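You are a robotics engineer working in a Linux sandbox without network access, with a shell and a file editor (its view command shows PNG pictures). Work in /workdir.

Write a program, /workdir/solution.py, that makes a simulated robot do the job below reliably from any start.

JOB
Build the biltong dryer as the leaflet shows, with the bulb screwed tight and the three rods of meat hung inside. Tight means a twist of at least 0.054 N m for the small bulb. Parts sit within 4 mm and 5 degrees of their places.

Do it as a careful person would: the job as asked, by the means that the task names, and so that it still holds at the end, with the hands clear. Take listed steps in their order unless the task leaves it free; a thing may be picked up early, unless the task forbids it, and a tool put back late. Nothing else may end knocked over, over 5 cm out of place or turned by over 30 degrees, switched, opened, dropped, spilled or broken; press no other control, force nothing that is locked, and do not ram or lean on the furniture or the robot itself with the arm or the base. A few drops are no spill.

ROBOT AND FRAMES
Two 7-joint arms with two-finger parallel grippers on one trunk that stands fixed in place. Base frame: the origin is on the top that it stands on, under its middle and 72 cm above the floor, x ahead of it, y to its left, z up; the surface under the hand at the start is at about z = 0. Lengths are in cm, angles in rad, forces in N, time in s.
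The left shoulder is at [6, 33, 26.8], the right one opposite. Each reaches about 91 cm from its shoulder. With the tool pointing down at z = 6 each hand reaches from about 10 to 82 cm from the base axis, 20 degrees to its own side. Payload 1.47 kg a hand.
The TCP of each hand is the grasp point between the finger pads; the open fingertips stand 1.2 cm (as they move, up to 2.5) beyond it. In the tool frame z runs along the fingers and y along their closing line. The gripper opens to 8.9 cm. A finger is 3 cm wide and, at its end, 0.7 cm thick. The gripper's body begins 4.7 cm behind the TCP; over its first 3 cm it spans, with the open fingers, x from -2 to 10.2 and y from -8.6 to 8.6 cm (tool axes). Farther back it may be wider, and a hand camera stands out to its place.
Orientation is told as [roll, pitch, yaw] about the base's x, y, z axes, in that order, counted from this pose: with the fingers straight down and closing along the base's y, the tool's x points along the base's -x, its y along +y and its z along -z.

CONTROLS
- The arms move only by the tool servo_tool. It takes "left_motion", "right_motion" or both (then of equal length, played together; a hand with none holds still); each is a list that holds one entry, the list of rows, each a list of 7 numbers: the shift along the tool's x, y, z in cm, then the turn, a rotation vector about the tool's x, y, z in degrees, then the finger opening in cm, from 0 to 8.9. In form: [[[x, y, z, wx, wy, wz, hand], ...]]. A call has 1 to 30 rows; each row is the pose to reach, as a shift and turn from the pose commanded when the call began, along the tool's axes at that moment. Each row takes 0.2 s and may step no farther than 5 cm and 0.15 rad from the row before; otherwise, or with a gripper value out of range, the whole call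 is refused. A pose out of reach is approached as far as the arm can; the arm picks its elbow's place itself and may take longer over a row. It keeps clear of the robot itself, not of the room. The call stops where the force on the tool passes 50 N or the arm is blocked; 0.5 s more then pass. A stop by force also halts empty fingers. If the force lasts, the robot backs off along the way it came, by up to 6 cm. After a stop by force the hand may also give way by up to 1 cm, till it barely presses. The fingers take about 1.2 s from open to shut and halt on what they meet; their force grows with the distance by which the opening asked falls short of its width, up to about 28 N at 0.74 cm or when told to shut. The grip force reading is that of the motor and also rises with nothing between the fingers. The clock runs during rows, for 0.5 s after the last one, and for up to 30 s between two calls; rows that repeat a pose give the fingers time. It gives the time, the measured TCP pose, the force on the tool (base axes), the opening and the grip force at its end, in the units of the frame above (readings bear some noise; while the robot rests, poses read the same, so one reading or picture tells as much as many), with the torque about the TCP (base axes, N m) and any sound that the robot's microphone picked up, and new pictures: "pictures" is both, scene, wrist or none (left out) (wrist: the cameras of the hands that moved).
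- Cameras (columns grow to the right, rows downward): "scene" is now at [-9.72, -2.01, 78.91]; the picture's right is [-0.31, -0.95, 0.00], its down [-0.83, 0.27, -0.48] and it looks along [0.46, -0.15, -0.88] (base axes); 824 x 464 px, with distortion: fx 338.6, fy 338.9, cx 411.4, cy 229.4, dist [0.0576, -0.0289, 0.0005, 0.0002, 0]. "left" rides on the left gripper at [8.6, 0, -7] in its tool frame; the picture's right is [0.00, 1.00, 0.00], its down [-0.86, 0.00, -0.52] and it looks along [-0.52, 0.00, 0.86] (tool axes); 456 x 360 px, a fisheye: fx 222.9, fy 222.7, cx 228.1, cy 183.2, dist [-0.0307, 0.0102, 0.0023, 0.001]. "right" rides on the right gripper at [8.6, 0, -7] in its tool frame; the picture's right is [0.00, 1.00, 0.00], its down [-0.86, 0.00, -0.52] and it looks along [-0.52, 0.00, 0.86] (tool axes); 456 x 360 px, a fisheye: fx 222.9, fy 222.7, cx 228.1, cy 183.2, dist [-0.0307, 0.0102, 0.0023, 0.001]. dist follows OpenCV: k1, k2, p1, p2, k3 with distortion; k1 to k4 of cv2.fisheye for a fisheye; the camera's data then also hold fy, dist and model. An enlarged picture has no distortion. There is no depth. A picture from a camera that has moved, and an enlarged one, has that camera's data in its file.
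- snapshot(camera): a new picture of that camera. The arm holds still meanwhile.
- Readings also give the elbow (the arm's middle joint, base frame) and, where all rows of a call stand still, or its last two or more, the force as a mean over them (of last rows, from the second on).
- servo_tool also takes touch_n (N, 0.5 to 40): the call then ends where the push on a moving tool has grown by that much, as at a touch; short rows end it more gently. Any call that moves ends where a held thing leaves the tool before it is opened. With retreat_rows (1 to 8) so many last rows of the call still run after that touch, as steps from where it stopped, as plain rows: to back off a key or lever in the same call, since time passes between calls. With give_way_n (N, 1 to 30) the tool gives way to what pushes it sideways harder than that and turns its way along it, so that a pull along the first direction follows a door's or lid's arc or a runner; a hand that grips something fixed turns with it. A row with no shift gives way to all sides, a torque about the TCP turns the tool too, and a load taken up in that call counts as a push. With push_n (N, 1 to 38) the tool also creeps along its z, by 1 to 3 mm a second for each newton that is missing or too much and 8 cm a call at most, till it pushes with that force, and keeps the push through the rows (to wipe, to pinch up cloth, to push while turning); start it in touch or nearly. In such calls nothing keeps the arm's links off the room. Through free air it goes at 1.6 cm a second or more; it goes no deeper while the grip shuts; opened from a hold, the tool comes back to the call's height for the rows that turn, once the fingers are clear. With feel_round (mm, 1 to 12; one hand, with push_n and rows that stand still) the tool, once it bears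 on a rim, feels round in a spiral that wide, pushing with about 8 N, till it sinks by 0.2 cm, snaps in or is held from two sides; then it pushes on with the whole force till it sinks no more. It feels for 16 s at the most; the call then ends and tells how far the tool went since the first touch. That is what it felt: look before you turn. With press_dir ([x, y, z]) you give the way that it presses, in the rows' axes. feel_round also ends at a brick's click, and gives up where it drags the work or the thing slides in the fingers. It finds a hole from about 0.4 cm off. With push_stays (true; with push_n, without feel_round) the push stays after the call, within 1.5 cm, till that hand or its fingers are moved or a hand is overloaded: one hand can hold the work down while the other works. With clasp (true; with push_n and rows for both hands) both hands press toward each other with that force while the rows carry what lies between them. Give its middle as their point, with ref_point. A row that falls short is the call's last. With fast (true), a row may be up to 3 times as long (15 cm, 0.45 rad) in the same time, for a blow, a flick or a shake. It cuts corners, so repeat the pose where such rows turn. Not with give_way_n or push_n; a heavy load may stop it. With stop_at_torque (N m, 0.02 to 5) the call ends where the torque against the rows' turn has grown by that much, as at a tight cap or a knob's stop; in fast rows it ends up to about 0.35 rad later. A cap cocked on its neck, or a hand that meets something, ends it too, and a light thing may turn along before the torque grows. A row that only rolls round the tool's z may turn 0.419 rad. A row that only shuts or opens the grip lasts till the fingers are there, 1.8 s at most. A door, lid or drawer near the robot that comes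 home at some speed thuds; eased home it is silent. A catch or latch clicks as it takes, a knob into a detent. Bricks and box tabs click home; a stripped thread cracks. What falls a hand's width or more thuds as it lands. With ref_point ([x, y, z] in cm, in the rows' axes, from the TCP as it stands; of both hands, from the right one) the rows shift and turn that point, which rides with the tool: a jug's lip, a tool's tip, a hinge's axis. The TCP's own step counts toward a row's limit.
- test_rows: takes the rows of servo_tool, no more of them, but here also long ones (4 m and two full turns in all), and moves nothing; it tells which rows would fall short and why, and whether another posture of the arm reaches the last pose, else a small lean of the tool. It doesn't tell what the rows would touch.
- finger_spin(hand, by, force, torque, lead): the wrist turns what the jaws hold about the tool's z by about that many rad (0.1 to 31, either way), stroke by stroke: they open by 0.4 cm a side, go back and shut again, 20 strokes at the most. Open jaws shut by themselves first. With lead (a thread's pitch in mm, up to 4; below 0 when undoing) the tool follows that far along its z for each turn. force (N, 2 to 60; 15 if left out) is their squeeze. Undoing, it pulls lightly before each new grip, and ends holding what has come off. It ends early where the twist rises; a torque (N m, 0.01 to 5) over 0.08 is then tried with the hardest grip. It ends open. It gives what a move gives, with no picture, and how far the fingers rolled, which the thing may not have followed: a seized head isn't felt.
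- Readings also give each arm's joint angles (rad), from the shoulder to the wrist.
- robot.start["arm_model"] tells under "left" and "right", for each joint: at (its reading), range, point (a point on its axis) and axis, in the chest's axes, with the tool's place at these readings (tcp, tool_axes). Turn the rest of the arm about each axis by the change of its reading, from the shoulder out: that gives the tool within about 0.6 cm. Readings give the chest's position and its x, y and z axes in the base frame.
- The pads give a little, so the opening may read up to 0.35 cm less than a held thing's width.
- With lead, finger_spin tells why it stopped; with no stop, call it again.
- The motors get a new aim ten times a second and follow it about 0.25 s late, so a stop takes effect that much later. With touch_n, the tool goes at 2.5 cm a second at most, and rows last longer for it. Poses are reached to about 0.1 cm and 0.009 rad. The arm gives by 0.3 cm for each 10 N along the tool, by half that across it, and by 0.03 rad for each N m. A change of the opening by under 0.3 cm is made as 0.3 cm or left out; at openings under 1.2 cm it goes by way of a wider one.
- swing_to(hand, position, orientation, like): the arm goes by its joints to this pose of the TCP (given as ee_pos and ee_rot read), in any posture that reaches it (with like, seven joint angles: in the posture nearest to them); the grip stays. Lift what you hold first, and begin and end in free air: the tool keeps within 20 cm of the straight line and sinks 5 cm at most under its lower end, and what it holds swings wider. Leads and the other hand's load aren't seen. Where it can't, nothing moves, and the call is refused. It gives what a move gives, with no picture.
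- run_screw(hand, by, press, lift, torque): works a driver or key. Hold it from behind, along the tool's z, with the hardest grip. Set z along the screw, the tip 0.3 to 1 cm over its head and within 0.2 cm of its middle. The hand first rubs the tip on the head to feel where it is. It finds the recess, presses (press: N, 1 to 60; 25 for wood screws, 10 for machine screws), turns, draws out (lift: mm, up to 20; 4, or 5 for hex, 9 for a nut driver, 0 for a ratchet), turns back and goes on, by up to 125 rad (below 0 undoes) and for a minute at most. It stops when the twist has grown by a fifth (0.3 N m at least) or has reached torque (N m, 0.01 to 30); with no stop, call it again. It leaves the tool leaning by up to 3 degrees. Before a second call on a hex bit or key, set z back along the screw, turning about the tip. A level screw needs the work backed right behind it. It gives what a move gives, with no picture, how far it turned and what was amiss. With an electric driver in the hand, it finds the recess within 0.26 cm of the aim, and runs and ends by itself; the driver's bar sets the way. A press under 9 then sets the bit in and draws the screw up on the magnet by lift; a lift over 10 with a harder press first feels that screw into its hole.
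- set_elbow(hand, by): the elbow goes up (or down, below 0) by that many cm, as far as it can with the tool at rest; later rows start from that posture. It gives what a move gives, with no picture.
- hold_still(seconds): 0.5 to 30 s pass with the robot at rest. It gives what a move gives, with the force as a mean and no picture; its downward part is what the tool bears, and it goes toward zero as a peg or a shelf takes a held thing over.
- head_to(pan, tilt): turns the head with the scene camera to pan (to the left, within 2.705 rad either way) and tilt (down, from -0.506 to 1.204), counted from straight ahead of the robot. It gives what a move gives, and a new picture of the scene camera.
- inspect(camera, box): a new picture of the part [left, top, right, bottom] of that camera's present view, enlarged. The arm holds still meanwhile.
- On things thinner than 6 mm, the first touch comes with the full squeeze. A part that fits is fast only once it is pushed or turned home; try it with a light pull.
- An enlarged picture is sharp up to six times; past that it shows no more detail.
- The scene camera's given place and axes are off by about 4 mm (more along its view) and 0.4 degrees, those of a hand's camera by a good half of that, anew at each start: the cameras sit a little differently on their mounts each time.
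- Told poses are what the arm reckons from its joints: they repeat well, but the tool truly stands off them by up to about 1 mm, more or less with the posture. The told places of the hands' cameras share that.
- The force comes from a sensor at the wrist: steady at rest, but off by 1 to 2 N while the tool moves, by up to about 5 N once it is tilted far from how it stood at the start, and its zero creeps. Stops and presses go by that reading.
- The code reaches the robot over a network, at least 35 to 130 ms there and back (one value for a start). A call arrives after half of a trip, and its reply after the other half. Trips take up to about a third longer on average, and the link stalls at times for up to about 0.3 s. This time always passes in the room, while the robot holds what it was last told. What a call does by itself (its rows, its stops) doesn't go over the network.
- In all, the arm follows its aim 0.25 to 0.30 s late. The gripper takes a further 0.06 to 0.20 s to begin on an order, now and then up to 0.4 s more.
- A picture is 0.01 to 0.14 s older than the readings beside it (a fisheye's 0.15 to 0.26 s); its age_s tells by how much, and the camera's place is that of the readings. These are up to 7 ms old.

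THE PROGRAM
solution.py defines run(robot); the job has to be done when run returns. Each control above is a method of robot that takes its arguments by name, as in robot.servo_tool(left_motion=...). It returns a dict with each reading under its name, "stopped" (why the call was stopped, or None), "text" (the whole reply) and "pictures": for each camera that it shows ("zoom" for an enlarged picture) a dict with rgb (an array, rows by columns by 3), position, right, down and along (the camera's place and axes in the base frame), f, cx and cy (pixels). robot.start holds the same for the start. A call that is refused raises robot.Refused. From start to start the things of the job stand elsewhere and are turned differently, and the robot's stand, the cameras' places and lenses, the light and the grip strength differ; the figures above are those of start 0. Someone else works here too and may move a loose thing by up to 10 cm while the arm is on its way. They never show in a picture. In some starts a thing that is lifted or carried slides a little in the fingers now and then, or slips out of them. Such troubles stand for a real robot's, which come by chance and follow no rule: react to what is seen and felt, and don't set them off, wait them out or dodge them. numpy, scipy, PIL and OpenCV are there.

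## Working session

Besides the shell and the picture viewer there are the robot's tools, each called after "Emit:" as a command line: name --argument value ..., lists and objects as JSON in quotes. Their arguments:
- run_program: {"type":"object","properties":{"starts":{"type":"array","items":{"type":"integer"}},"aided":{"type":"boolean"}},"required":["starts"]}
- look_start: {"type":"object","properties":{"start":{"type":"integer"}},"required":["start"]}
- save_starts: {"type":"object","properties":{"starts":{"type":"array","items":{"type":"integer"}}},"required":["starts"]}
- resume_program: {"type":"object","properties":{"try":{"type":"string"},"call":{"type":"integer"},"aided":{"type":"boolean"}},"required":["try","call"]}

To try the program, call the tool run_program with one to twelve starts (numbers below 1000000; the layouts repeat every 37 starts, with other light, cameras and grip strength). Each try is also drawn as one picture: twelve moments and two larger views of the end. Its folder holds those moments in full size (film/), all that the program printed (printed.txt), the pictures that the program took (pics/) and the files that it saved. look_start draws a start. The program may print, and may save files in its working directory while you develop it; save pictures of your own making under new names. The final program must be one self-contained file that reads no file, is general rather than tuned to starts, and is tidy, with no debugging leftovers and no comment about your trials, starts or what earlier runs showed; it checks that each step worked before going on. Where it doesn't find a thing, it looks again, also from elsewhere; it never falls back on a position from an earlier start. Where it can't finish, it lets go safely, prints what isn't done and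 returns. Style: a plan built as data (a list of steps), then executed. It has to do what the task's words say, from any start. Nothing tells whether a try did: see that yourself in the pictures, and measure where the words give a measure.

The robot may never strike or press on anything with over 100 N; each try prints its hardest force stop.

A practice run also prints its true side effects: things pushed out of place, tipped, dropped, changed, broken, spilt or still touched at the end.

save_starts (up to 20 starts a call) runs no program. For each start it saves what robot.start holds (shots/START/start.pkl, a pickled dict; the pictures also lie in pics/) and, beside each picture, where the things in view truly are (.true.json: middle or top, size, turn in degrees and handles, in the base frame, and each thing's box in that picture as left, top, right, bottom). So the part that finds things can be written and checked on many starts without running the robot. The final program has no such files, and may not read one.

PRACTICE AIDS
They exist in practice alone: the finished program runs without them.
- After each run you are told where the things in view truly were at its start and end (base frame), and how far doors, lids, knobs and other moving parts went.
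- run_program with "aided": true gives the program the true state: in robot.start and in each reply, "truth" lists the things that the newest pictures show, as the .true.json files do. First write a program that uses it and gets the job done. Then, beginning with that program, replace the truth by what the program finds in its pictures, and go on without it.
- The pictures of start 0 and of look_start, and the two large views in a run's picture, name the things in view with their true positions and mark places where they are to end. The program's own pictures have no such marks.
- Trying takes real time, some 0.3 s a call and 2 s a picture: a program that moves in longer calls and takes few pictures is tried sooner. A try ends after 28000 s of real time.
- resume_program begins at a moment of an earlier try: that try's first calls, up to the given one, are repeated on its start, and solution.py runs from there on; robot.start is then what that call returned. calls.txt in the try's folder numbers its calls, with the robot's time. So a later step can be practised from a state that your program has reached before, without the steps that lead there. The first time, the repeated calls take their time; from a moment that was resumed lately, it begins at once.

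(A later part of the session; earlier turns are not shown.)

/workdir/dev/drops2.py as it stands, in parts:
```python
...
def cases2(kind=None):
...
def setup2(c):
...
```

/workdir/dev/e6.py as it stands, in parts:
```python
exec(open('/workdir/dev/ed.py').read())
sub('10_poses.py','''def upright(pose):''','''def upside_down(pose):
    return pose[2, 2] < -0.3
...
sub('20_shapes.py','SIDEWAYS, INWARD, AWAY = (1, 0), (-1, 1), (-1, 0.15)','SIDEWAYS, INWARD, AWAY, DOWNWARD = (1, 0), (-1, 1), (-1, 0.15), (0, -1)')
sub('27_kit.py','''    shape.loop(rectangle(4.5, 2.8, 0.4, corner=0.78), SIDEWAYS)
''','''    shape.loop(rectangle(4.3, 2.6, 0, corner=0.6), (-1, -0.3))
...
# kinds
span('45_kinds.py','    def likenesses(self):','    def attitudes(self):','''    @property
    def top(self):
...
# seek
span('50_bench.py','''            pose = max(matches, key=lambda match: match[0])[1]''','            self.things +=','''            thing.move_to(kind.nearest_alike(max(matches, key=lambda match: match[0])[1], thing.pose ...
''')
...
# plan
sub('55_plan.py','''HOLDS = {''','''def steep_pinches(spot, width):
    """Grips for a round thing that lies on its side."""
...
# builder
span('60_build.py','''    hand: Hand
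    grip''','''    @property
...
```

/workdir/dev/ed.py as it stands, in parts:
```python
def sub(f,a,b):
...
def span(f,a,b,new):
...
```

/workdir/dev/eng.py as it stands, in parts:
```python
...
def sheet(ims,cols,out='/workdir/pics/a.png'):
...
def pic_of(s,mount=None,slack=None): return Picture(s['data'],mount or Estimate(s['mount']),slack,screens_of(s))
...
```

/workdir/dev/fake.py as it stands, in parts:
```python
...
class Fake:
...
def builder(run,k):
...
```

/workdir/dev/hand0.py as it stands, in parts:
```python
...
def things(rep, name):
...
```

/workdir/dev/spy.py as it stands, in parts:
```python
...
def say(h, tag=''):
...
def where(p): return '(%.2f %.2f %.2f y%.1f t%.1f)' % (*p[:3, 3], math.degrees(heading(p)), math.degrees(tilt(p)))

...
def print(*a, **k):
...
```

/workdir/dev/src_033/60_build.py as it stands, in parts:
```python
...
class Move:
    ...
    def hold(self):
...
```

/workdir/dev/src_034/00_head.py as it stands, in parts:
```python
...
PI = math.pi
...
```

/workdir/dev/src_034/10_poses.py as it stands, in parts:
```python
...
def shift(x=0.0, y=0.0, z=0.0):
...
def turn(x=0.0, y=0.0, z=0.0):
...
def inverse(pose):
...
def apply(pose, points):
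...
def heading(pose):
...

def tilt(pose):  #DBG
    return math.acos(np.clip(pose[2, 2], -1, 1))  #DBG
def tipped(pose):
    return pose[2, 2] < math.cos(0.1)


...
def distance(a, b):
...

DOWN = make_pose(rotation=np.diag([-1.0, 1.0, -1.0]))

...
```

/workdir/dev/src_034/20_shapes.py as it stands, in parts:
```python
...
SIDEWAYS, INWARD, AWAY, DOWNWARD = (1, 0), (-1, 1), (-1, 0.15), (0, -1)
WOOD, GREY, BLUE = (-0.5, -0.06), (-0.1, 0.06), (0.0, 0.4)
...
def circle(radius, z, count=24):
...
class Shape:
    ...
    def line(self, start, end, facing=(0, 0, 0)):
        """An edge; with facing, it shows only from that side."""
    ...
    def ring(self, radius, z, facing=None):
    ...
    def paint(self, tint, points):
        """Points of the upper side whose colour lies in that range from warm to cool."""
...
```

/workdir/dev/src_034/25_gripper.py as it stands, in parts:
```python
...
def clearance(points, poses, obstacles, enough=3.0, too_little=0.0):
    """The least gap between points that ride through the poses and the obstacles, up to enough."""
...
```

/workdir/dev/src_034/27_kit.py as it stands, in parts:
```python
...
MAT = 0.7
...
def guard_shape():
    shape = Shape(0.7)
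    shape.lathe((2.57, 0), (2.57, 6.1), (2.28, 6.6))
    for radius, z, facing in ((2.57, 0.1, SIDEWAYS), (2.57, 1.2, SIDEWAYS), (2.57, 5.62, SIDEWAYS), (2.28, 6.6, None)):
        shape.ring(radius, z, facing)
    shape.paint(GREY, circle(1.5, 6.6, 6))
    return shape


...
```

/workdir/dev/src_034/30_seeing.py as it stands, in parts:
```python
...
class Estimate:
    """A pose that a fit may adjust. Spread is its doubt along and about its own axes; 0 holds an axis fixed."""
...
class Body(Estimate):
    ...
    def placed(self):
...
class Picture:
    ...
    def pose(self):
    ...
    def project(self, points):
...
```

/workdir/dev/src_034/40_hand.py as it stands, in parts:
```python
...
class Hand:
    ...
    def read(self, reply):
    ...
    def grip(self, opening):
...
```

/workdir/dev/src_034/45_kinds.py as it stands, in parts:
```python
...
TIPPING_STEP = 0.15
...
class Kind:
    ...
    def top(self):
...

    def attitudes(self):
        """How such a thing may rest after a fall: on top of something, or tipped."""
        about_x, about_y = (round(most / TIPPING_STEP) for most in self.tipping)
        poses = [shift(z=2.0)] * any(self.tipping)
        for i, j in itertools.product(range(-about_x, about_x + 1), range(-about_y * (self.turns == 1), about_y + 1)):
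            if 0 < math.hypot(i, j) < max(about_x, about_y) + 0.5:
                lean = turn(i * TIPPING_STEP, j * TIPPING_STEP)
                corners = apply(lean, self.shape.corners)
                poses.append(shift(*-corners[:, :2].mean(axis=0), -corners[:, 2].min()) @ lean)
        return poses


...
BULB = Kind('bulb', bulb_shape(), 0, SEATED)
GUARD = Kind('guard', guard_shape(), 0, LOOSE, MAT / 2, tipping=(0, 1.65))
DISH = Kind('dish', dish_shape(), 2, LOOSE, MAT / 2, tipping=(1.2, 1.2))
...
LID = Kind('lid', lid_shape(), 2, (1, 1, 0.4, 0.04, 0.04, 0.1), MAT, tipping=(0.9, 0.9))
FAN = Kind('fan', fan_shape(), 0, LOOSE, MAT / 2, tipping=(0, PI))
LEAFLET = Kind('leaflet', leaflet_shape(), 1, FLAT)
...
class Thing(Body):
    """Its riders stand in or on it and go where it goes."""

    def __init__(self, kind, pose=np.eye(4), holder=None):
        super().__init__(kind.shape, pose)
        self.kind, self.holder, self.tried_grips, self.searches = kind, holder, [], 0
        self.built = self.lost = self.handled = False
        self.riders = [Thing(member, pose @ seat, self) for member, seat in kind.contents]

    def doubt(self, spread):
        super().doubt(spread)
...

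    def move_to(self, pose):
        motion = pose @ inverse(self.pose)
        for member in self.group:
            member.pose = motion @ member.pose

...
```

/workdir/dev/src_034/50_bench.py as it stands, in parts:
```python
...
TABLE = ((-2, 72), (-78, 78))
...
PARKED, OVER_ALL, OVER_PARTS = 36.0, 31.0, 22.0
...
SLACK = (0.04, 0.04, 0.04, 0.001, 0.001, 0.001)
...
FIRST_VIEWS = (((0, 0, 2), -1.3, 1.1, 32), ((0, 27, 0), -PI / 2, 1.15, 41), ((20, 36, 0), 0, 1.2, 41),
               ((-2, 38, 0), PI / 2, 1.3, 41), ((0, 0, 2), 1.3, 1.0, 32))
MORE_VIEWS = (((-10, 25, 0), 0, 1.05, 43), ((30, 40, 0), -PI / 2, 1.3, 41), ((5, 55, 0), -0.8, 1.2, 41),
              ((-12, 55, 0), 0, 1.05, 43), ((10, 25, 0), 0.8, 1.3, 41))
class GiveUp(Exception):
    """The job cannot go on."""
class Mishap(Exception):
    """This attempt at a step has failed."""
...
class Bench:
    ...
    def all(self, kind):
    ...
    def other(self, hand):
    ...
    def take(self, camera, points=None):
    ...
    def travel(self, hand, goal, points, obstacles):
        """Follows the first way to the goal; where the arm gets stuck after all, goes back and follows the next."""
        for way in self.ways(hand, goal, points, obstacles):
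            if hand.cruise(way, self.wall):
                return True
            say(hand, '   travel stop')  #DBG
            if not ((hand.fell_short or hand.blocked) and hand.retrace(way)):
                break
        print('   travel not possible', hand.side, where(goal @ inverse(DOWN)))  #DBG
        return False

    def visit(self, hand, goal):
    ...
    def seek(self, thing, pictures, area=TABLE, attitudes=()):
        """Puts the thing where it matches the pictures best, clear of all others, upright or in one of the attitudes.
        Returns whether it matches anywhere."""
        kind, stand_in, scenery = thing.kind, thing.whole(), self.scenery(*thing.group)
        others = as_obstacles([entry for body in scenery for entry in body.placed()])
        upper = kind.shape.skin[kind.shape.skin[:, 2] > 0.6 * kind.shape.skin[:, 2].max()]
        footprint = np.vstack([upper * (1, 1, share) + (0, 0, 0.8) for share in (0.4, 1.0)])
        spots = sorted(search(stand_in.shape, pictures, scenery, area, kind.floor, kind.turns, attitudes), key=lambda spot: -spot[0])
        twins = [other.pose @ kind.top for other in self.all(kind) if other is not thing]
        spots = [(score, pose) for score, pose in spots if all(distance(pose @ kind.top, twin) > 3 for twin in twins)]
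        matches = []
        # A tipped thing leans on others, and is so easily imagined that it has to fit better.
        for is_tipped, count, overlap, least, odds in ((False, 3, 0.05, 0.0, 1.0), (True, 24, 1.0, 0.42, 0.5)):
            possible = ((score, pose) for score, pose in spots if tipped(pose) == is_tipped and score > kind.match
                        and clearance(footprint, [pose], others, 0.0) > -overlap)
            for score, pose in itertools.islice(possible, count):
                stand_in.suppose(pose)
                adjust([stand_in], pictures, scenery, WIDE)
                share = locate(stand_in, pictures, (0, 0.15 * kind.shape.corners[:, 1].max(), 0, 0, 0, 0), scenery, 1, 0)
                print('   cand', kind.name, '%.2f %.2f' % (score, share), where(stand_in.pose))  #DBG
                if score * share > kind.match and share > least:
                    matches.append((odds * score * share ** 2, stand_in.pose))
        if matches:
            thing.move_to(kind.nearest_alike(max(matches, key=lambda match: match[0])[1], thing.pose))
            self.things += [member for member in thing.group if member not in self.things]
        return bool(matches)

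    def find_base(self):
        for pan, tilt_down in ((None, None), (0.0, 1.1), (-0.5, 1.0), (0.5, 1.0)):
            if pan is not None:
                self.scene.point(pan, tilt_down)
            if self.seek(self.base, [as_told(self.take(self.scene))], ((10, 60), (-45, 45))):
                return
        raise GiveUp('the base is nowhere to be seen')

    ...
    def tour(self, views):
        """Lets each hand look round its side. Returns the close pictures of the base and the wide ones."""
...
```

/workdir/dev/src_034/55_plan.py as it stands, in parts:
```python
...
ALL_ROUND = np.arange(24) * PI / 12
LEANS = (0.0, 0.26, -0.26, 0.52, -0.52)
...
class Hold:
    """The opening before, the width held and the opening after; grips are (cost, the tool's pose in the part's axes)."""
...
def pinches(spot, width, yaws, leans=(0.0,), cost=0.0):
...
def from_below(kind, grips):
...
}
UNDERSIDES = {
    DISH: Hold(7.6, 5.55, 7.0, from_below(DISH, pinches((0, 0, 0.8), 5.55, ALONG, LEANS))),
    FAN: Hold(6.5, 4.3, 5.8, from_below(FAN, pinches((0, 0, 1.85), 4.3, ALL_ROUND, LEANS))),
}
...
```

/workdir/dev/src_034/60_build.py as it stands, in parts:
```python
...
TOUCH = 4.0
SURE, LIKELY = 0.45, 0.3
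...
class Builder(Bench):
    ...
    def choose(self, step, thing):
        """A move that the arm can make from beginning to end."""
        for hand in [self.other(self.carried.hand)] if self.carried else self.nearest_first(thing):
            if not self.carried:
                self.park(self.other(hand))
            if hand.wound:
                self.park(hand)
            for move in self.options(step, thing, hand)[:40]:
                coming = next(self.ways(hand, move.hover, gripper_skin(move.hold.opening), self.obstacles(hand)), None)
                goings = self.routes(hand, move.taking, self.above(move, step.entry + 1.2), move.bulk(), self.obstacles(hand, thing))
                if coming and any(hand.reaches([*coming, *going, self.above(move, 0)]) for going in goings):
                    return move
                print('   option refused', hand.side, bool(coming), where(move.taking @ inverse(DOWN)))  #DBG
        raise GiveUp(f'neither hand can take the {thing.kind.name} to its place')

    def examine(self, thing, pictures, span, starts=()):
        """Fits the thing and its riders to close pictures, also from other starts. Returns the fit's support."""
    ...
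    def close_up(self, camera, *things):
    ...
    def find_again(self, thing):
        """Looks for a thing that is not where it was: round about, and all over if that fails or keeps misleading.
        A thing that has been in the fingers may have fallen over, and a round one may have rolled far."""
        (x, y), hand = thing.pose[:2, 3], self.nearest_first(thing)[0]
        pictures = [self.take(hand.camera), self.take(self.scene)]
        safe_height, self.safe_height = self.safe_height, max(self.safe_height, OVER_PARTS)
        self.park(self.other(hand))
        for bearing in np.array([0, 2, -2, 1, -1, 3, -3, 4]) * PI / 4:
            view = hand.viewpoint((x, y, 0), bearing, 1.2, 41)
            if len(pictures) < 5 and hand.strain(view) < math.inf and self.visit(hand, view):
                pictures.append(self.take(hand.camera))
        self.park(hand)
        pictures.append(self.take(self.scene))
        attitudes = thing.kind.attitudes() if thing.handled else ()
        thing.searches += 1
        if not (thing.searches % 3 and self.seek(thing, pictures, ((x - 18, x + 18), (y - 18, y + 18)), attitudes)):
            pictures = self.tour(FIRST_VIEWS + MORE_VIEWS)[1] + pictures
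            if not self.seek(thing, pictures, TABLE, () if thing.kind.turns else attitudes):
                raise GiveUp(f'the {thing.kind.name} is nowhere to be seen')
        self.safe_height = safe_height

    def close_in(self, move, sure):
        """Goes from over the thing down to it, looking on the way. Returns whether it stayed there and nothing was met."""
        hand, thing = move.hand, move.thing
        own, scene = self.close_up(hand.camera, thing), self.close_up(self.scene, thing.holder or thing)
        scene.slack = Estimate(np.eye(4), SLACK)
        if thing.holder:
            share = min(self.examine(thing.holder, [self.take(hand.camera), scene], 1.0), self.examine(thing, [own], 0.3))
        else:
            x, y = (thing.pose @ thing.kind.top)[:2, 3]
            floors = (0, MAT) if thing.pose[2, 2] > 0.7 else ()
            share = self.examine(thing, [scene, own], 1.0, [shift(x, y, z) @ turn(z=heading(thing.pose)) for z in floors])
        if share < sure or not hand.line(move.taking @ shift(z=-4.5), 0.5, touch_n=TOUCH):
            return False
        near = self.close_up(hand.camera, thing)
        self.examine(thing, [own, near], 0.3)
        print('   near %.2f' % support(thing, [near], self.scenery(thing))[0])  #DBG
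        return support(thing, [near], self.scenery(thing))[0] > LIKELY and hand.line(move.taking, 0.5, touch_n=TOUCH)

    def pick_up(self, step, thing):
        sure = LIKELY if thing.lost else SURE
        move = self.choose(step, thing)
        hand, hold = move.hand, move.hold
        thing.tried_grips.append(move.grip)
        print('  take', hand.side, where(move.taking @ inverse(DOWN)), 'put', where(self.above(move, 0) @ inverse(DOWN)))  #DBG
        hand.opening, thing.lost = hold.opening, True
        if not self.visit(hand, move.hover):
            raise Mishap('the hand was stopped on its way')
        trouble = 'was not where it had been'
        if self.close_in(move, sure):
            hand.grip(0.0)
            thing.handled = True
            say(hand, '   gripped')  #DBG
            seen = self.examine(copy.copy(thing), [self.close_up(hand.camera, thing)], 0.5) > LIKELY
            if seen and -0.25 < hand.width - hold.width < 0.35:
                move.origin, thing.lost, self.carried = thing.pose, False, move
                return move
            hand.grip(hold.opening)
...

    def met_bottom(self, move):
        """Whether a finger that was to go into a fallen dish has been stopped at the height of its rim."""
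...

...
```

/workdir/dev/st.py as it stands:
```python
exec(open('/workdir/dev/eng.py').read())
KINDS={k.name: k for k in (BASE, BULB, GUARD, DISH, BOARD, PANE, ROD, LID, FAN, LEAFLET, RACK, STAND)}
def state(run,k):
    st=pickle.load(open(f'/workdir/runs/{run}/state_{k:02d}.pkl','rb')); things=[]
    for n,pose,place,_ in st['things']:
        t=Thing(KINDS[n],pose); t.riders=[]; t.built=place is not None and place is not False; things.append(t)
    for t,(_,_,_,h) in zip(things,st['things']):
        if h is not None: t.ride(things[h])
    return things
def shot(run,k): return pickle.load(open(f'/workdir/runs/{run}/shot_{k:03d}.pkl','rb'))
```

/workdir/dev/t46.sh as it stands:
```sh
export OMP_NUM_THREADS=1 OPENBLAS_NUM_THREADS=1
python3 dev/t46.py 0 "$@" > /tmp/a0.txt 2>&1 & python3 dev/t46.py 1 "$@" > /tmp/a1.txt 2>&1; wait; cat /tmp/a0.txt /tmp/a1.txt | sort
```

```bash
cd /workdir && cat > dev/e7.py <<'E'
exec(open('/workdir/dev/ed.py').read())
sub('10_poses.py', '''def tilt(pose):  #DBG
    return math.acos(np.clip(pose[2, 2], -1, 1))  #DBG
def tipped''', '''def tipped''')
sub('10_poses.py', '''DOWN = make_pose''', '''def alignment(a, b):
    """The cosine between the z axes of two poses."""
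    return float(a[:3, 2] @ b[:3, 2])


DOWN = make_pose''')
sub('27_kit.py', '''    for radius, z, facing in ((2.57, 0.1, SIDEWAYS), (2.57, 1.2, SIDEWAYS), (2.57, 5.62, SIDEWAYS), (2.28, 6.6, None)):
        shape.ring(radius, z, facing)
    shape.paint(GREY, circle(1.5, 6.6, 6))
''', '''    for radius, z, facing in ((2.57, 0, DOWNWARD), (2.4, 0, DOWNWARD), (2.57, 0.1, SIDEWAYS), (2.57, 1.2, SIDEWAYS),
                              (2.57, 5.62, SIDEWAYS), (2.28, 6.6, None)):
        shape.ring(radius, z, facing)
    shape.paint(GREY, circle(1.0, 2.0, 3) + circle(1.2, 3.5, 4) + circle(1.2, 5.0, 4))
''')
span('45_kinds.py', '    def attitudes(self):', '\n\nBASE =', '''    def attitudes(self):
        """How such a thing may lie tipped after a fall."""
        about_x, about_y = (round(most / TIPPING_STEP) for most in self.tipping)
        poses = []
        for i, j in itertools.product(range(-about_x, about_x + 1), range(-about_y * (self.turns == 1), about_y + 1)):
            if 0 < math.hypot(i, j) < max(about_x, about_y) + 0.5:
                lean = turn(i * TIPPING_STEP, j * TIPPING_STEP)
                corners = apply(lean, self.shape.corners)
                poses.append(shift(*-corners[:, :2].mean(axis=0), -corners[:, 2].min()) @ lean)
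        return poses
''')
sub('45_kinds.py', 'tipping=(0, 1.65))', 'tipping=(0, PI))')
sub('45_kinds.py', '''    """Its riders stand in or on it and go where it goes."""
''', '''    """Its riders stand in or on it and go where it goes. Its guesses are where searches have put it since it was lost."""
''')
sub('45_kinds.py', 'self.kind, self.holder, self.tried_grips, self.searches = kind, holder, [], 0', 'self.kind, self.holder, self.tried_grips, self.guesses = kind, holder, [], []')
sub('45_kinds.py', '''    def move_to(self, pose):
''', '''    def odds(self, pose):
        """How readily it is believed to be there: less so tipped, far from where it fell, or where it was sought in vain."""
        letdowns = sum(distance(pose, guess) < 2.5 and alignment(pose, guess) > 0.85 for guess in self.guesses)
        rolled = np.linalg.norm(pose[:2, 3] - self.pose[:2, 3]) if self.handled and not self.guesses else 0.0
        return 0.5 ** (tipped(pose) + letdowns) / (1 + (rolled / 20) ** 2)

    def move_to(self, pose):
''')
sub('50_bench.py', "for is_tipped, count, overlap, least, odds in ((False, 3, 0.05, 0.0, 1.0), (True, 24, 1.0, 0.42, 0.5)):",
    "for is_tipped, count, overlap, least in ((False, 3, 0.05, 0.0), (True, 24, 1.0, 0.42)):")
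sub('50_bench.py', "matches.append((odds * score * share ** 2, stand_in.pose))", "matches.append((thing.odds(stand_in.pose) * score * share ** 2, stand_in.pose))")
sub('50_bench.py', '''    def find_base(self):
''', '''    def landings(self, thing):
        """How a thing may have come to rest after a fall: tipped, or on top of something."""
        near = [corners for other in self.things if other not in thing.group for pose, solid in other.placed()
                for corners in [apply(pose, solid.corners)]
                if (np.abs(corners.mean(axis=0) - thing.pose[:3, 3]) < np.ptp(corners, axis=0) / 2 + 8)[:2].all()]
        tops = {2} | {round(corners[:, 2].max() - thing.kind.floor) for corners in near if 4 < corners[:, 2].max() < OVER_PARTS}
        return thing.kind.attitudes() + [shift(z=top) for top in sorted(tops)]

    def find_base(self):
''')
sub('55_plan.py', '''UNDERSIDES = {
''', '''UNDERSIDES = {
    GUARD: Hold(7.2, 5.05, 6.5, from_below(GUARD, pinches((0, 0, 4.4), 5.05, ALL_ROUND, LEANS))),
''')
sub('60_build.py', """        raise GiveUp(f'neither hand can take the {thing.kind.name} to its place')
""", """        thing.lost = True
        raise Mishap(f'neither hand can take the {thing.kind.name} to its place')
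""")
span('60_build.py', "        attitudes = thing.kind.attitudes() if thing.handled else ()", "        self.safe_height = safe_height", """        landings = self.landings(thing) if thing.handled else ()
        if not (len(thing.guesses) % 3 < 2 and self.seek(thing, pictures, ((x - 18, x + 18), (y - 18, y + 18)), landings)):
            pictures = self.tour(FIRST_VIEWS + MORE_VIEWS)[1] + pictures
            if not self.seek(thing, pictures, TABLE, () if thing.kind.turns else landings):
                raise GiveUp(f'the {thing.kind.name} is nowhere to be seen')
        thing.guesses.append(thing.pose)
""")
span('60_build.py', "        hand, thing = move.hand, move.thing\n        own, scene", "            return False\n        near =", """        hand, thing, expected = move.hand, move.thing, move.thing.pose
        own, scene = self.close_up(hand.camera, thing), self.close_up(self.scene, thing.holder or thing)
        scene.slack = Estimate(np.eye(4), SLACK)
        if thing.holder:
            share = min(self.examine(thing.holder, [self.take(hand.camera), scene], 1.0), self.examine(thing, [own], 0.3))
        else:
            x, y = (expected @ thing.kind.top)[:2, 3]
            starts = [shift(x, y, z) @ turn(z=heading(expected)) for z in (0, MAT) if expected[2, 2] > 0.7]
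            if thing.handled and not (thing.kind.turns or self.carried):
                starts.append(expected @ thing.kind.flip)
            share = self.examine(thing, [scene, own], 1.0, starts)
        if share < sure or alignment(expected, thing.pose) < 0 or not hand.line(move.taking @ shift(z=-4.5), 0.5, touch_n=TOUCH):
""")
span('60_build.py', "        trouble = 'was not where it had been'", "    def met_bottom", """        expected = thing.pose
        if self.close_in(move, sure):
            hand.grip(0.0)
            thing.handled = True
            say(hand, '   gripped')  #DBG
            seen = self.examine(copy.copy(thing), [self.close_up(hand.camera, thing)], 0.5) > LIKELY
            if seen and -0.25 < hand.width - hold.width < 0.35:
                move.origin, thing.lost, thing.guesses, self.carried = thing.pose, False, [], move
                return move
            hand.grip(hold.opening)
        elif self.met_bottom(move):
            thing.pose = thing.pose @ thing.kind.flip
        say(hand, '   failed')  #DBG
        hand.line(hand.aim @ shift(z=-5))
        thing.lost = alignment(expected, thing.pose) > 0
        raise Mishap(f'the {thing.kind.name} ' + ('was not where it had been' if thing.lost else 'lies the other way up'))

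""")
E
python3 dev/e7.py && cat >> dev/spy.py <<'E'
def tilt(pose): return math.acos(np.clip(pose[2, 2], -1, 1))
E
echo "def tilt(pose): return math.acos(np.clip(pose[2, 2], -1, 1))" >> dev/eng.py; time bash dev/t46.sh guard
```

```text
032_start0 3 guard [([30.6, 12.7, 3.2], 90)] 34s False miss 22.9 90 (29.85 -10.18 0.00 y-0.2 t0.0)
032_start1 3 guard [([4.2, 8.5, 2.6], 90)] 26s False miss 36.3 90 (38.65 -3.04 0.00 y-32.9 t0.0)
032_start10 0 guard [([36.2, 6.0, 2.5], 90)] 30s True miss 0.2 2 (33.95 3.58 2.31 y-15.6 t87.9)
032_start3 3 guard [([39.9, 4.5, 2.6], 90)] 31s True miss 0.3 1 (39.80 8.07 2.50 y29.1 t90.8)
032_start7 0 guard [([27.2, 3.6, 2.6], 90)] 27s True miss 0.2 1 (27.12 0.12 2.48 y-15.9 t88.7)
033_start0 1 guard [([19.6, 10.6, 3.6], 9)] 26s True miss 0.2 0 (20.15 10.47 0.13 y2.6 t8.8)
033_start1 1 guard [([57.5, 2.0, 2.9], 90)] 10s False miss 11.7 90 (47.70 8.34 0.00 y-18.2 t0.0)
033_start10 1 guard [([32.5, -2.7, 5.7], 0)] 22s True miss 0.3 1 (32.70 -2.80 2.20 y-12.4 t1.1)
033_start11 1 guard [([28.8, 3.6, 2.6], 90)] 19s True miss 0.2 1 (28.90 0.19 2.45 y-15.2 t89.2)
033_start18 1 guard [([26.4, 18.4, 3.6], 90)] 20s True miss 1.1 85 (27.64 18.13 0.37 y-45.0 t5.4)
033_start2 1 guard [([45.7, 18.4, 5.6], 91)] 19s True miss 0.9 88 (45.47 17.67 2.50 y-25.9 t2.8)
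033_start3 1 guard [([27.6, 4.0, 2.6], 90)] 18s True miss 0.2 1 (25.07 1.66 2.43 y-2.1 t89.2)
033_start5 1 guard [([29.1, 16.9, 4.0], 0)] 18s True miss 0.2 0 (29.05 16.93 0.50 y-10.1 t0.3)
033_start7 1 guard [([23.5, 12.1, 4.0], 0)] 17s True miss 0.2 1 (23.55 12.07 0.55 y-6.0 t0.5)
033_start8 1 guard [([28.2, 5.9, 2.6], 90)] 19s True miss 0.2 3 (27.00 3.06 2.36 y-7.3 t87.2)
034_start0 1 guard [([13.5, 11.6, 2.6], 90)] 18s True miss 0.1 4 (16.82 11.31 2.28 y-5.4 t86.4)
034_start11 1 guard [([21.0, 4.2, 2.6], 90)] 21s True miss 0.2 2 (20.60 0.84 2.27 y-7.2 t88.1)
034_start2 1 guard [([42.6, 17.8, 5.6], 90)] 18s True miss 0.8 87 (42.44 17.12 2.41 y-21.0 t3.0)
034_start3 1 guard [([15.8, 2.5, 3.3], 0)] 19s True miss 0.3 0 (15.72 2.62 -0.29 y15.0 t0.1)
034_start5 1 guard [([22.6, 8.5, 2.5], 90)] 18s True miss 0.1 4 (25.71 7.41 2.18 y-20.5 t86.2)
034_start7 1 guard [([23.5, 12.2, 4.0], 0)] 18s True miss 0.1 1 (23.56 12.15 0.59 y-6.0 t0.5)
034_start8 1 guard [([28.4, 6.7, 2.6], 90)] 17s True miss 0.3 3 (27.03 4.02 2.42 y-11.4 t87.0)
real	3m54.699s
user	7m37.471s
sys	0m3.696s
```

```bash
cd /workdir && cat > dev/t47.py <<'E'
exec(open('/workdir/dev/drops2.py').read())
for run,pose in (('034_start8',None),('034_start11',None),('034_start0',None),('033_start11',None)):
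    c=[c for c in cases2('guard') if c['run']==run][0]
    b,th,pics=setup2(c); x,y=c['guess'][:2,3]; th.handled=True
    import builtins; print=lambda *a,**k:None
    b.seek(th,pics,((x-18,x+18),(y-18,y+18)),b.landings(th)); print=builtins.print
    n=c['shots'][1]; own,scene=pic_of(shot(run,n+1)),pic_of(shot(run,n+2),slack=Estimate(np.eye(4),SLACK)); own.number=0
    b.examine(th,[scene,own],1.0,[th.pose@GUARD.flip])
E
python3 dev/t47.py
cat > dev/t48.py <<'E'
exec(open('/workdir/dev/fake.py').read())
import builtins,os
part=int(sys.argv[1]); kind=KINDS[sys.argv[2]]
for f in sorted(glob.glob('/workdir/runs/02[489]_start*/state_00.pkl')+glob.glob('/workdir/runs/031_start*/state_00.pkl'))[part::2]:
    run=f.split('/')[-2]; b=builder(run,0); old=b.all(kind)[0]; b.things.remove(old)
    S=[s for s in (shot(run,k) for k in range(2,30)) if s['tag']=='' and s['data'].get('model') in ('fisheye','radial')]
    cams=dict(scene=b.scene,left=b.hands[0].camera,right=b.hands[1].camera)
    pics=[pic_of(s,cams[s['camera']].mount) for s in S]
    if kind is not FAN and kind is not GUARD: pass
    th=Thing(kind); L=[]; print=lambda *a,**k:L.append(a[2]); ok=b.seek(th,pics); print=builtins.print
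    print(run,len(pics),ok,'%.2f'%distance(old.pose,th.pose),L,flush=True)
E
export OMP_NUM_THREADS=1 OPENBLAS_NUM_THREADS=1; (python3 dev/t48.py 0 guard > /tmp/a0.txt 2>&1 & python3 dev/t48.py 1 guard > /tmp/a1.txt 2>&1; wait; cat /tmp/a0.txt /tmp/a1.txt | sort)
```

```text
   examine guard 0.65 0.76 (27.03 4.02 2.42 y-11.4 t87.0) -> (29.96 9.91 2.53 y138.9 t89.8) 0
   examine guard 0.79 0.69 (20.60 0.84 2.27 y-7.2 t88.1) -> (20.68 0.72 2.41 y-6.5 t89.1) 0
   examine guard 0.78 0.57 (16.82 11.31 2.28 y-5.4 t86.4) -> (17.04 11.23 2.62 y-6.2 t89.7) 0
   examine guard 0.83 0.64 (28.90 0.19 2.45 y-15.2 t89.2) -> (28.84 0.16 2.62 y-14.8 t89.6) 0
                            ~~~~~~~^^^^^^^
    run=f.split('/')[-2]; b=builder(run,0); old=b.all(kind)[0]; b.things.remove(old)
  File "/workdir/dev/t48.py", line 5, in <module>
  File "<string>", line 8, in builder
024_start13 7 True 0.00 ['0.27 0.62', '0.09 0.39']
024_start16 7 True 0.07 ['0.42 0.63', '0.12 0.37', '0.11 0.35']
024_start19 7 True 0.02 ['0.31 0.56', '0.09 0.32']
024_start24 7 True 0.02 ['0.39 0.62', '0.13 0.35']
024_start26 7 True 0.04 ['0.36 0.60', '0.15 0.35', '0.13 0.30']
024_start27 7 True 0.03 ['0.39 0.64', '0.09 0.39']
024_start29 7 True 0.00 ['0.33 0.64', '0.14 0.33', '0.11 0.38']
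024_start32 7 True 0.01 ['0.27 0.69', '0.14 0.42', '0.14 0.32']
024_start35 7 True 0.00 ['0.34 0.73', '0.13 0.31', '0.12 0.31']
028_start37 7 True 0.00 ['0.41 0.73', '0.16 0.37', '0.11 0.39']
028_start39 7 True 0.00 ['0.31 0.76', '0.15 0.43', '0.12 0.40']
028_start41 7 True 0.00 ['0.42 0.67', '0.09 0.35']
028_start43 7 True 0.00 ['0.41 0.62', '0.11 0.38', '0.11 0.41']
028_start45 7 True 0.00 ['0.24 0.61', '0.16 0.37', '0.11 0.35']
028_start47 7 True 0.00 ['0.27 0.64', '0.14 0.34', '0.14 0.34']
029_start49 7 True 0.00 ['0.39 0.56', '0.16 0.30', '0.12 0.32']
029_start51 7 True 0.00 ['0.43 0.69', '0.14 0.34', '0.13 0.30']
029_start53 7 True 0.00 ['0.35 0.71', '0.17 0.39', '0.13 0.35']
029_start55 7 True 0.00 ['0.37 0.56', '0.21 0.37', '0.09 0.15']
029_start57 7 True 0.00 ['0.31 0.72', '0.13 0.31']
029_start59 7 True 0.00 ['0.26 0.60', '0.15 0.39', '0.13 0.43']
031_start14 7 True 0.01 ['0.35 0.61', '0.16 0.31', '0.12 0.32']
031_start18 7 True 0.00 ['0.35 0.63']
031_start24 7 True 0.00 ['0.37 0.62', '0.10 0.35']
031_start36 7 True 0.00 ['0.33 0.63', '0.12 0.25', '0.12 0.32']
031_start55 7 True 0.00 ['0.36 0.57', '0.09 0.19', '0.09 0.15']
031_start9 7 True 0.00 ['0.39 0.60', '0.13 0.31']
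IndexError: list index out of range
Traceback (most recent call last):
```

```bash
cd /workdir && sed -i 's/b=builder(run,0); old=b.all(kind)\[0\]; b.things.remove(old)/b=None\n    try: b=builder(run,0); old=b.all(kind)[0]; b.things.remove(old)\n    except IndexError: continue/' dev/t48.py && export OMP_NUM_THREADS=1 OPENBLAS_NUM_THREADS=1; (python3 dev/t48.py 1 guard > /tmp/b1.txt 2>&1 & python3 dev/t46.py 0 fan > /tmp/b0.txt 2>&1; python3 dev/t46.py 1 fan >> /tmp/b0.txt 2>&1; wait; cat /tmp/b1.txt; sort /tmp/b0.txt)
```

```text
024_start16 7 True 0.07 ['0.42 0.63', '0.12 0.37', '0.11 0.35']
024_start24 7 True 0.02 ['0.39 0.62', '0.13 0.35']
024_start27 7 True 0.03 ['0.39 0.64', '0.09 0.39']
024_start29 7 True 0.00 ['0.33 0.64', '0.14 0.33', '0.11 0.38']
024_start32 7 True 0.01 ['0.27 0.69', '0.14 0.42', '0.14 0.32']
024_start35 7 True 0.00 ['0.34 0.73', '0.13 0.31', '0.12 0.31']
028_start37 7 True 0.00 ['0.41 0.73', '0.16 0.37', '0.11 0.39']
028_start39 7 True 0.00 ['0.31 0.76', '0.15 0.43', '0.12 0.40']
028_start41 7 True 0.00 ['0.42 0.67', '0.09 0.35']
028_start43 7 True 0.00 ['0.41 0.62', '0.11 0.38', '0.11 0.41']
028_start45 7 True 0.00 ['0.24 0.61', '0.16 0.37', '0.11 0.35']
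028_start47 7 True 0.00 ['0.27 0.64', '0.14 0.34', '0.14 0.34']
029_start49 7 True 0.00 ['0.39 0.56', '0.16 0.30', '0.12 0.32']
029_start51 7 True 0.00 ['0.43 0.69', '0.14 0.34', '0.13 0.30']
029_start53 7 True 0.00 ['0.35 0.71', '0.17 0.39', '0.13 0.35']
029_start55 7 True 0.00 ['0.37 0.56', '0.21 0.37', '0.09 0.15']
029_start57 7 True 0.00 ['0.31 0.72', '0.13 0.31']
029_start59 7 True 0.00 ['0.26 0.60', '0.15 0.39', '0.13 0.43']
031_start14 7 True 0.01 ['0.35 0.61', '0.16 0.31', '0.12 0.32']
031_start18 7 True 0.00 ['0.35 0.63']
031_start24 7 True 0.00 ['0.37 0.62', '0.10 0.35']
031_start36 7 True 0.00 ['0.33 0.63', '0.12 0.25', '0.12 0.32']
031_start55 7 True 0.00 ['0.36 0.57', '0.09 0.19', '0.09 0.15']
031_start9 7 True 0.00 ['0.39 0.60', '0.13 0.31']
031_start16 12 fan [([8.9, -6.8, 1.5], 180)] 19s True miss 0.2 2 (8.97 -6.86 2.80 y0.4 t177.8)
032_start1 4 fan [([8.3, 0.4, 2.5], 59), ([9.2, -1.4, 2.5], 59), ([13.6, 4.9, 2.5], 59)] 18s True miss 16.0 24 (29.40 5.92 2.59 y-14.9 t83.0)
032_start10 5 fan [([32.1, 0.3, 7.5], 7)] 25s True miss 8.5 92 (25.25 2.45 3.45 y-19.4 t99.0)
032_start2 4 fan [([7.7, 2.5, 1.5], 0)] 18s True miss 0.9 160 (7.88 2.59 3.74 y27.3 t160.3)
032_start3 4 fan [([31.9, 5.6, 1.5], 180)] 19s True miss 18.6 149 (30.59 -12.27 1.13 y-15.6 t30.5)
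032_start5 3 fan [([36.1, 12.7, 2.4], 59)] 22s True miss 0.2 62 (36.65 11.59 3.31 y-48.7 t121.0)
032_start7 5 fan [([18.5, 8.2, 2.0], 168)] 18s True miss 0.1 2 (18.44 7.75 3.51 y17.7 t165.9)
032_start8 3 fan [([39.5, 9.8, 2.2], 24)] 20s True miss 21.4 49 (39.78 -11.54 2.24 y-29.6 t72.6)
033_start0 12 fan [([41.2, 2.3, 2.8], 93)] 19s True miss 0.2 1 (40.49 0.98 3.14 y-31.8 t94.4)
033_start1 12 fan [([24.5, 6.5, 1.5], 0)] 22s True miss 0.3 1 (24.49 6.41 0.30 y-0.0 t1.2)
033_start10 12 fan [([18.3, 15.9, 1.5], 0)] 22s True miss 0.1 2 (18.28 15.81 0.09 y-15.0 t1.5)
033_start11 12 fan [([8.7, -0.4, 1.5], 0)] 19s True miss 0.1 5 (8.96 -0.49 0.05 y15.0 t5.4)
033_start18 12 fan [([6.0, 54.7, 1.5], 0)] 18s True miss 0.2 1 (6.12 54.81 0.16 y-30.0 t1.5)
033_start2 12 fan [([8.8, -1.5, 1.5], 0)] 20s True miss 0.5 4 (8.84 -1.55 0.44 y33.6 t3.8)
033_start3 12 fan [([35.6, 3.1, 1.5], 0)] 23s True miss 0.7 1 (35.41 3.29 0.63 y-17.7 t0.6)
033_start5 12 fan [([16.4, 30.3, 1.5], 180)] 17s True miss 36.4 86 (49.16 16.42 2.81 y-51.4 t94.2)
033_start7 12 fan [([14.9, 14.3, 1.5], 0)] 23s True miss 0.3 2 (14.80 14.29 0.29 y12.4 t1.6)
033_start7 12 fan [([9.9, 13.6, 1.5], 0)] 18s True miss 0.1 2 (9.75 13.62 0.05 y-0.0 t2.4)
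033_start8 12 fan [([21.4, 1.6, 2.5], 59)] 24s True miss 1.2 60 (19.46 0.51 4.03 y-43.1 t118.6)
034_start0 12 fan [([28.1, 5.7, 1.5], 180)] 17s True miss 0.3 6 (28.15 5.67 2.78 y-17.4 t174.2)
034_start11 12 fan [([23.1, 7.9, 2.0], 169)] 25s True miss 0.3 3 (23.25 7.51 3.23 y17.2 t166.1)
034_start2 12 fan [([6.7, 4.25, 1.5], 180)] 17s True miss 0.1 2 (6.68 4.25 3.08 y22.0 t178.4)
034_start3 12 fan [([35.8, 6.9, 2.4], 58)] 26s True miss 0.2 0 (35.45 5.75 1.43 y-26.4 t58.1)
034_start5 12 fan [([24.9, 12.6, 3.0], 132)] 16s True miss 21.8 46 (46.89 9.96 2.53 y-35.7 t86.3)
034_start7 12 fan [([18.1, 3.3, 1.5], 0)] 25s True miss 0.5 1 (18.59 3.13 0.08 y15.0 t1.3)
034_start8 12 fan [([34.8, 9.7, 1.9], 13)] 17s True miss 0.1 154 (34.74 9.42 3.31 y13.7 t166.7)
```

```bash
cd /workdir && cat > dev/t49.py <<'E'
exec(open('/workdir/dev/fake.py').read())
ims=[]
for run,k,n in (('034_start0',12,147),('034_start0',12,148),('034_start5',12,155),('034_start5',12,154)):
    b=builder(run,k); p=pic_of(shot(run,n)); im=cv2.resize(p.rgb.astype(np.uint8)[...,::-1],None,fx=1.6,fy=1.6,interpolation=cv2.INTER_CUBIC)
    L=b.all(LEAFLET)[0]; print(where(L.pose), p.pose[:3,3])
    for a,c in itertools.combinations(L.corners,2):
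        P=np.linspace(a,c,40); ok=apply(inverse(p.pose),P)[:,2]>1
        for q in p.project(P[ok]): cv2.circle(im,tuple(int(v*1.6) for v in q),1,(0,0,255),-1)
    for q in p.project(np.array([[47,10,0.],[47,10,3.]])): cv2.circle(im,tuple(int(v*1.6) for v in q),3,(0,255,255),-1)
    ims.append(im)
sheet(ims,2)
E
python3 dev/t49.py
```

```text
(53.35 -14.17 0.07 y0.7 t0.1) [30.072 18.559 38.329]
(53.35 -14.17 0.07 y0.7 t0.1) [ 30.478 -10.969  38.319]
(53.54 -8.49 0.06 y-0.2 t0.1) [38.561 29.169 38.263]
(53.54 -8.49 0.06 y-0.2 t0.1) [53.279 14.63  38.243]
```

View /workdir/pics/a.png

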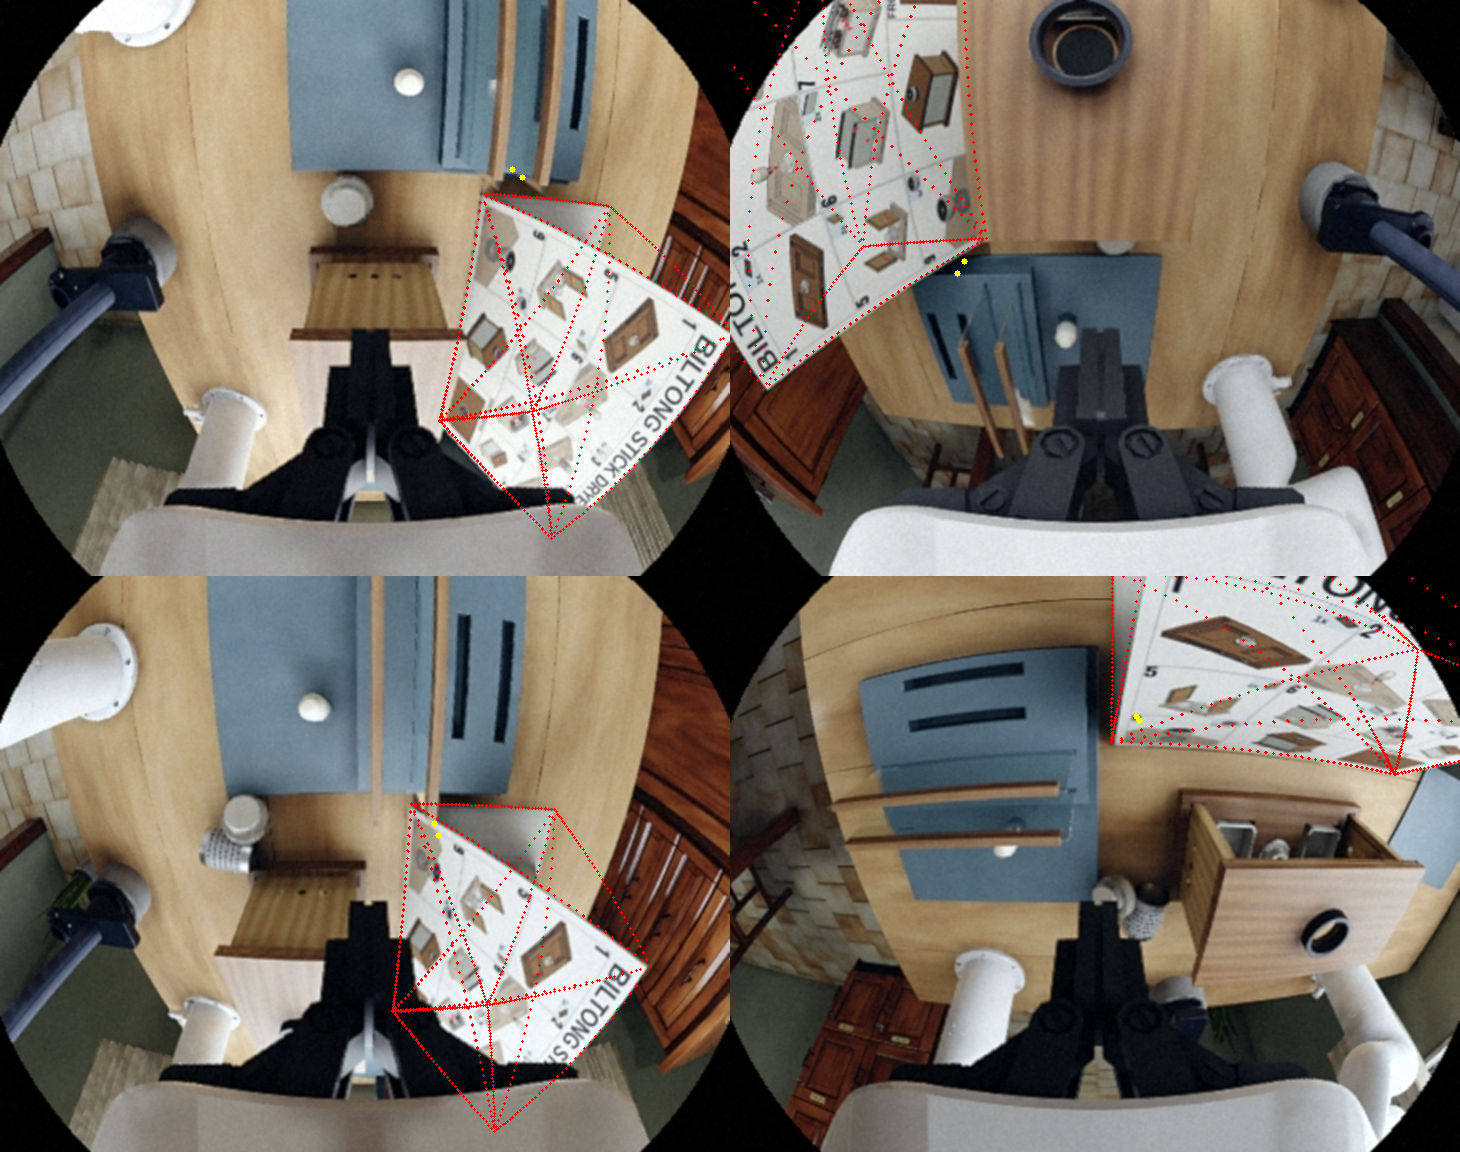

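```bash
cd /workdir && python3 - <<'E'
exec(open('dev/ed.py').read())
sub('50_bench.py', """                if score * share > kind.match and share > least:
""", """                buried = is_tipped and clearance(kind.top[None, :3, 3] / 2, [stand_in.pose], others) < 0
                if score * share > kind.match and share > least and not buried:
""")
E
time bash dev/t46.sh dish 2>&1 | cut -c1-190
```

```text
Still running in the background as job /tmp/bash_jobs.1000/d10384d25288 (pid 11638).
```

```bash
cat /tmp/bash_jobs.1000/d10384d25288/stdout | sed -E 's/\[\(.*\)\] //' ; grep -h "dish" /tmp/a0.txt /tmp/a1.txt | grep -v "miss 0\.[0-9] [0-9] " | cut -c1-180
```

```text
032_start10 3 dish 47s True miss 0.1 1 (27.63 1.78 3.70 y-83.1 t55.5)
032_start10 4 dish 42s True miss 0.1 0 (27.62 1.79 3.67 y-83.5 t55.0)
032_start7 3 dish 41s True miss 0.3 4 (27.92 10.58 0.56 y-8.3 t3.6)
032_start7 4 dish 38s True miss 0.4 1 (27.72 10.36 0.51 y-9.4 t1.4)
033_start0 2 dish 41s True miss 0.5 2 (29.40 23.73 0.24 y-128.1 t2.4)
033_start0 3 dish 42s True miss 0.4 177 (29.62 29.85 0.36 y130.1 t2.7)
033_start1 2 dish 42s True miss 0.2 7 (28.30 18.94 1.26 y4.3 t3.4)
033_start10 2 dish 40s True miss 0.1 3 (28.29 10.12 0.73 y3.7 t2.5)
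033_start10 3 dish 44s True miss 0.2 5 (34.13 27.35 0.68 y-87.8 t5.2)
033_start11 2 dish 40s True miss 0.3 2 (28.90 29.31 0.51 y-31.7 t2.1)
033_start11 3 dish 37s True miss 0.4 179 (27.36 10.78 0.29 y-148.6 t1.0)
033_start12 2 dish 38s True miss 0.2 5 (30.28 13.42 1.81 y-5.3 t42.0)
033_start15 2 dish 38s True miss 0.2 1 (27.63 36.52 0.85 y-51.5 t0.9)
033_start18 2 dish 37s True miss 0.3 1 (21.48 43.81 0.94 y-99.4 t1.2)
033_start18 3 dish 36s True miss 0.3 4 (28.26 51.67 0.61 y61.6 t3.5)
033_start2 2 dish 36s True miss 0.2 1 (25.93 42.17 0.72 y-15.6 t10.6)
033_start2 3 dish 36s True miss 0.3 4 (22.16 18.05 0.78 y74.6 t3.6)
033_start3 2 dish 37s True miss 0.1 3 (32.97 16.01 3.32 y-32.4 t32.0)
033_start3 3 dish 37s True miss 0.3 6 (29.30 22.35 0.99 y-93.6 t5.6)
033_start5 2 dish 40s True miss 0.2 0 (26.26 28.46 0.52 y14.2 t0.2)
033_start5 3 dish 39s True miss 0.3 3 (26.02 14.62 0.47 y51.3 t2.8)
033_start7 2 dish 37s True miss 0.1 1 (20.33 19.85 0.64 y0.1 t1.5)
033_start7 3 dish 38s True miss 0.3 178 (22.87 26.42 0.42 y9.8 t2.3)
033_start8 2 dish 46s True miss 0.3 3 (29.32 23.86 0.99 y-75.4 t3.2)
033_start8 3 dish 43s True miss 0.2 177 (27.05 28.07 0.49 y39.4 t2.5)
034_start0 2 dish 40s True miss 0.4 2 (26.65 26.27 0.36 y-81.1 t2.1)
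034_start0 3 dish 48s True miss 0.3 178 (29.97 28.88 0.45 y-30.7 t1.5)
034_start11 2 dish 50s True miss 0.2 4 (28.50 30.29 0.84 y-22.8 t3.6)
034_start11 3 dish 52s True miss 1.1 27 (27.30 8.74 2.49 y-75.2 t61.7)
034_start12 2 dish 51s True miss 0.3 0 (26.62 17.84 3.98 y-12.2 t52.9)
034_start2 2 dish 35s True miss 0.4 4 (26.09 41.93 0.57 y-16.2 t3.6)
034_start2 3 dish 31s True miss 0.2 0 (27.99 8.32 1.34 y144.7 t17.1)
034_start3 2 dish 34s True miss 0.2 0 (28.81 15.04 3.26 y14.3 t34.7)
034_start3 3 dish 34s True miss 0.1 1 (39.27 22.39 14.12 y-82.3 t1.3)
034_start5 2 dish 44s True miss 0.3 4 (27.43 31.03 0.48 y9.6 t3.7)
034_start5 3 dish 40s True miss 0.3 178 (29.85 17.91 0.39 y90.0 t1.6)
034_start7 2 dish 43s True miss 0.2 3 (19.39 19.13 0.64 y0.9 t2.9)
034_start7 3 dish 41s True miss 0.2 179 (29.40 25.54 0.52 y-83.2 t1.0)
034_start8 2 dish 48s True miss 0.5 1 (29.39 25.22 0.56 y-35.8 t1.4)
034_start8 3 dish 45s True miss 0.4 4 (30.38 22.18 2.02 y-56.9 t11.3)
033_start11 3 dish [([31.3, -6.7, 2.3], 0), ([27.3, 10.7, 2.0], 180)] 37s True miss 0.4 179 (27.36 10.78 0.29 y-148.6 t1.0)
033_start7 3 dish [([22.8, 26.4, 2.0], 180), ([26.1, -6.7, 2.3], 0)] 38s True miss 0.3 178 (22.87 26.42 0.42 y9.8 t2.3)
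033_start8 3 dish [([31.2, -6.7, 2.3], 0), ([27.1, 28.0, 2.0], 180)] 43s True miss 0.2 177 (27.05 28.07 0.49 y39.4 t2.5)
034_start0 3 dish [([31.2, -6.6, 2.3], 0), ([29.8, 28.9, 2.0], 180)] 48s True miss 0.3 178 (29.97 28.88 0.45 y-30.7 t1.5)
034_start11 3 dish [([31.1, -6.8, 2.3], 0), ([29.5, 9.0, 3.5], 89)] 52s True miss 1.1 27 (27.30 8.74 2.49 y-75.2 t61.7)
033_start0 3 dish [([31.1, -6.7, 2.3], 0), ([29.4, 29.9, 2.0], 180)] 42s True miss 0.4 177 (29.62 29.85 0.36 y130.1 t2.7)
034_start5 3 dish [([31.2, -1.7, 2.3], 0), ([29.9, 17.8, 2.0], 180)] 40s True miss 0.3 178 (29.85 17.91 0.39 y90.0 t1.6)
034_start7 3 dish [([29.3, 25.6, 2.0], 180), ([26.2, -6.7, 2.3], 0)] 41s True miss 0.2 179 (29.40 25.54 0.52 y-83.2 t1.0)
```

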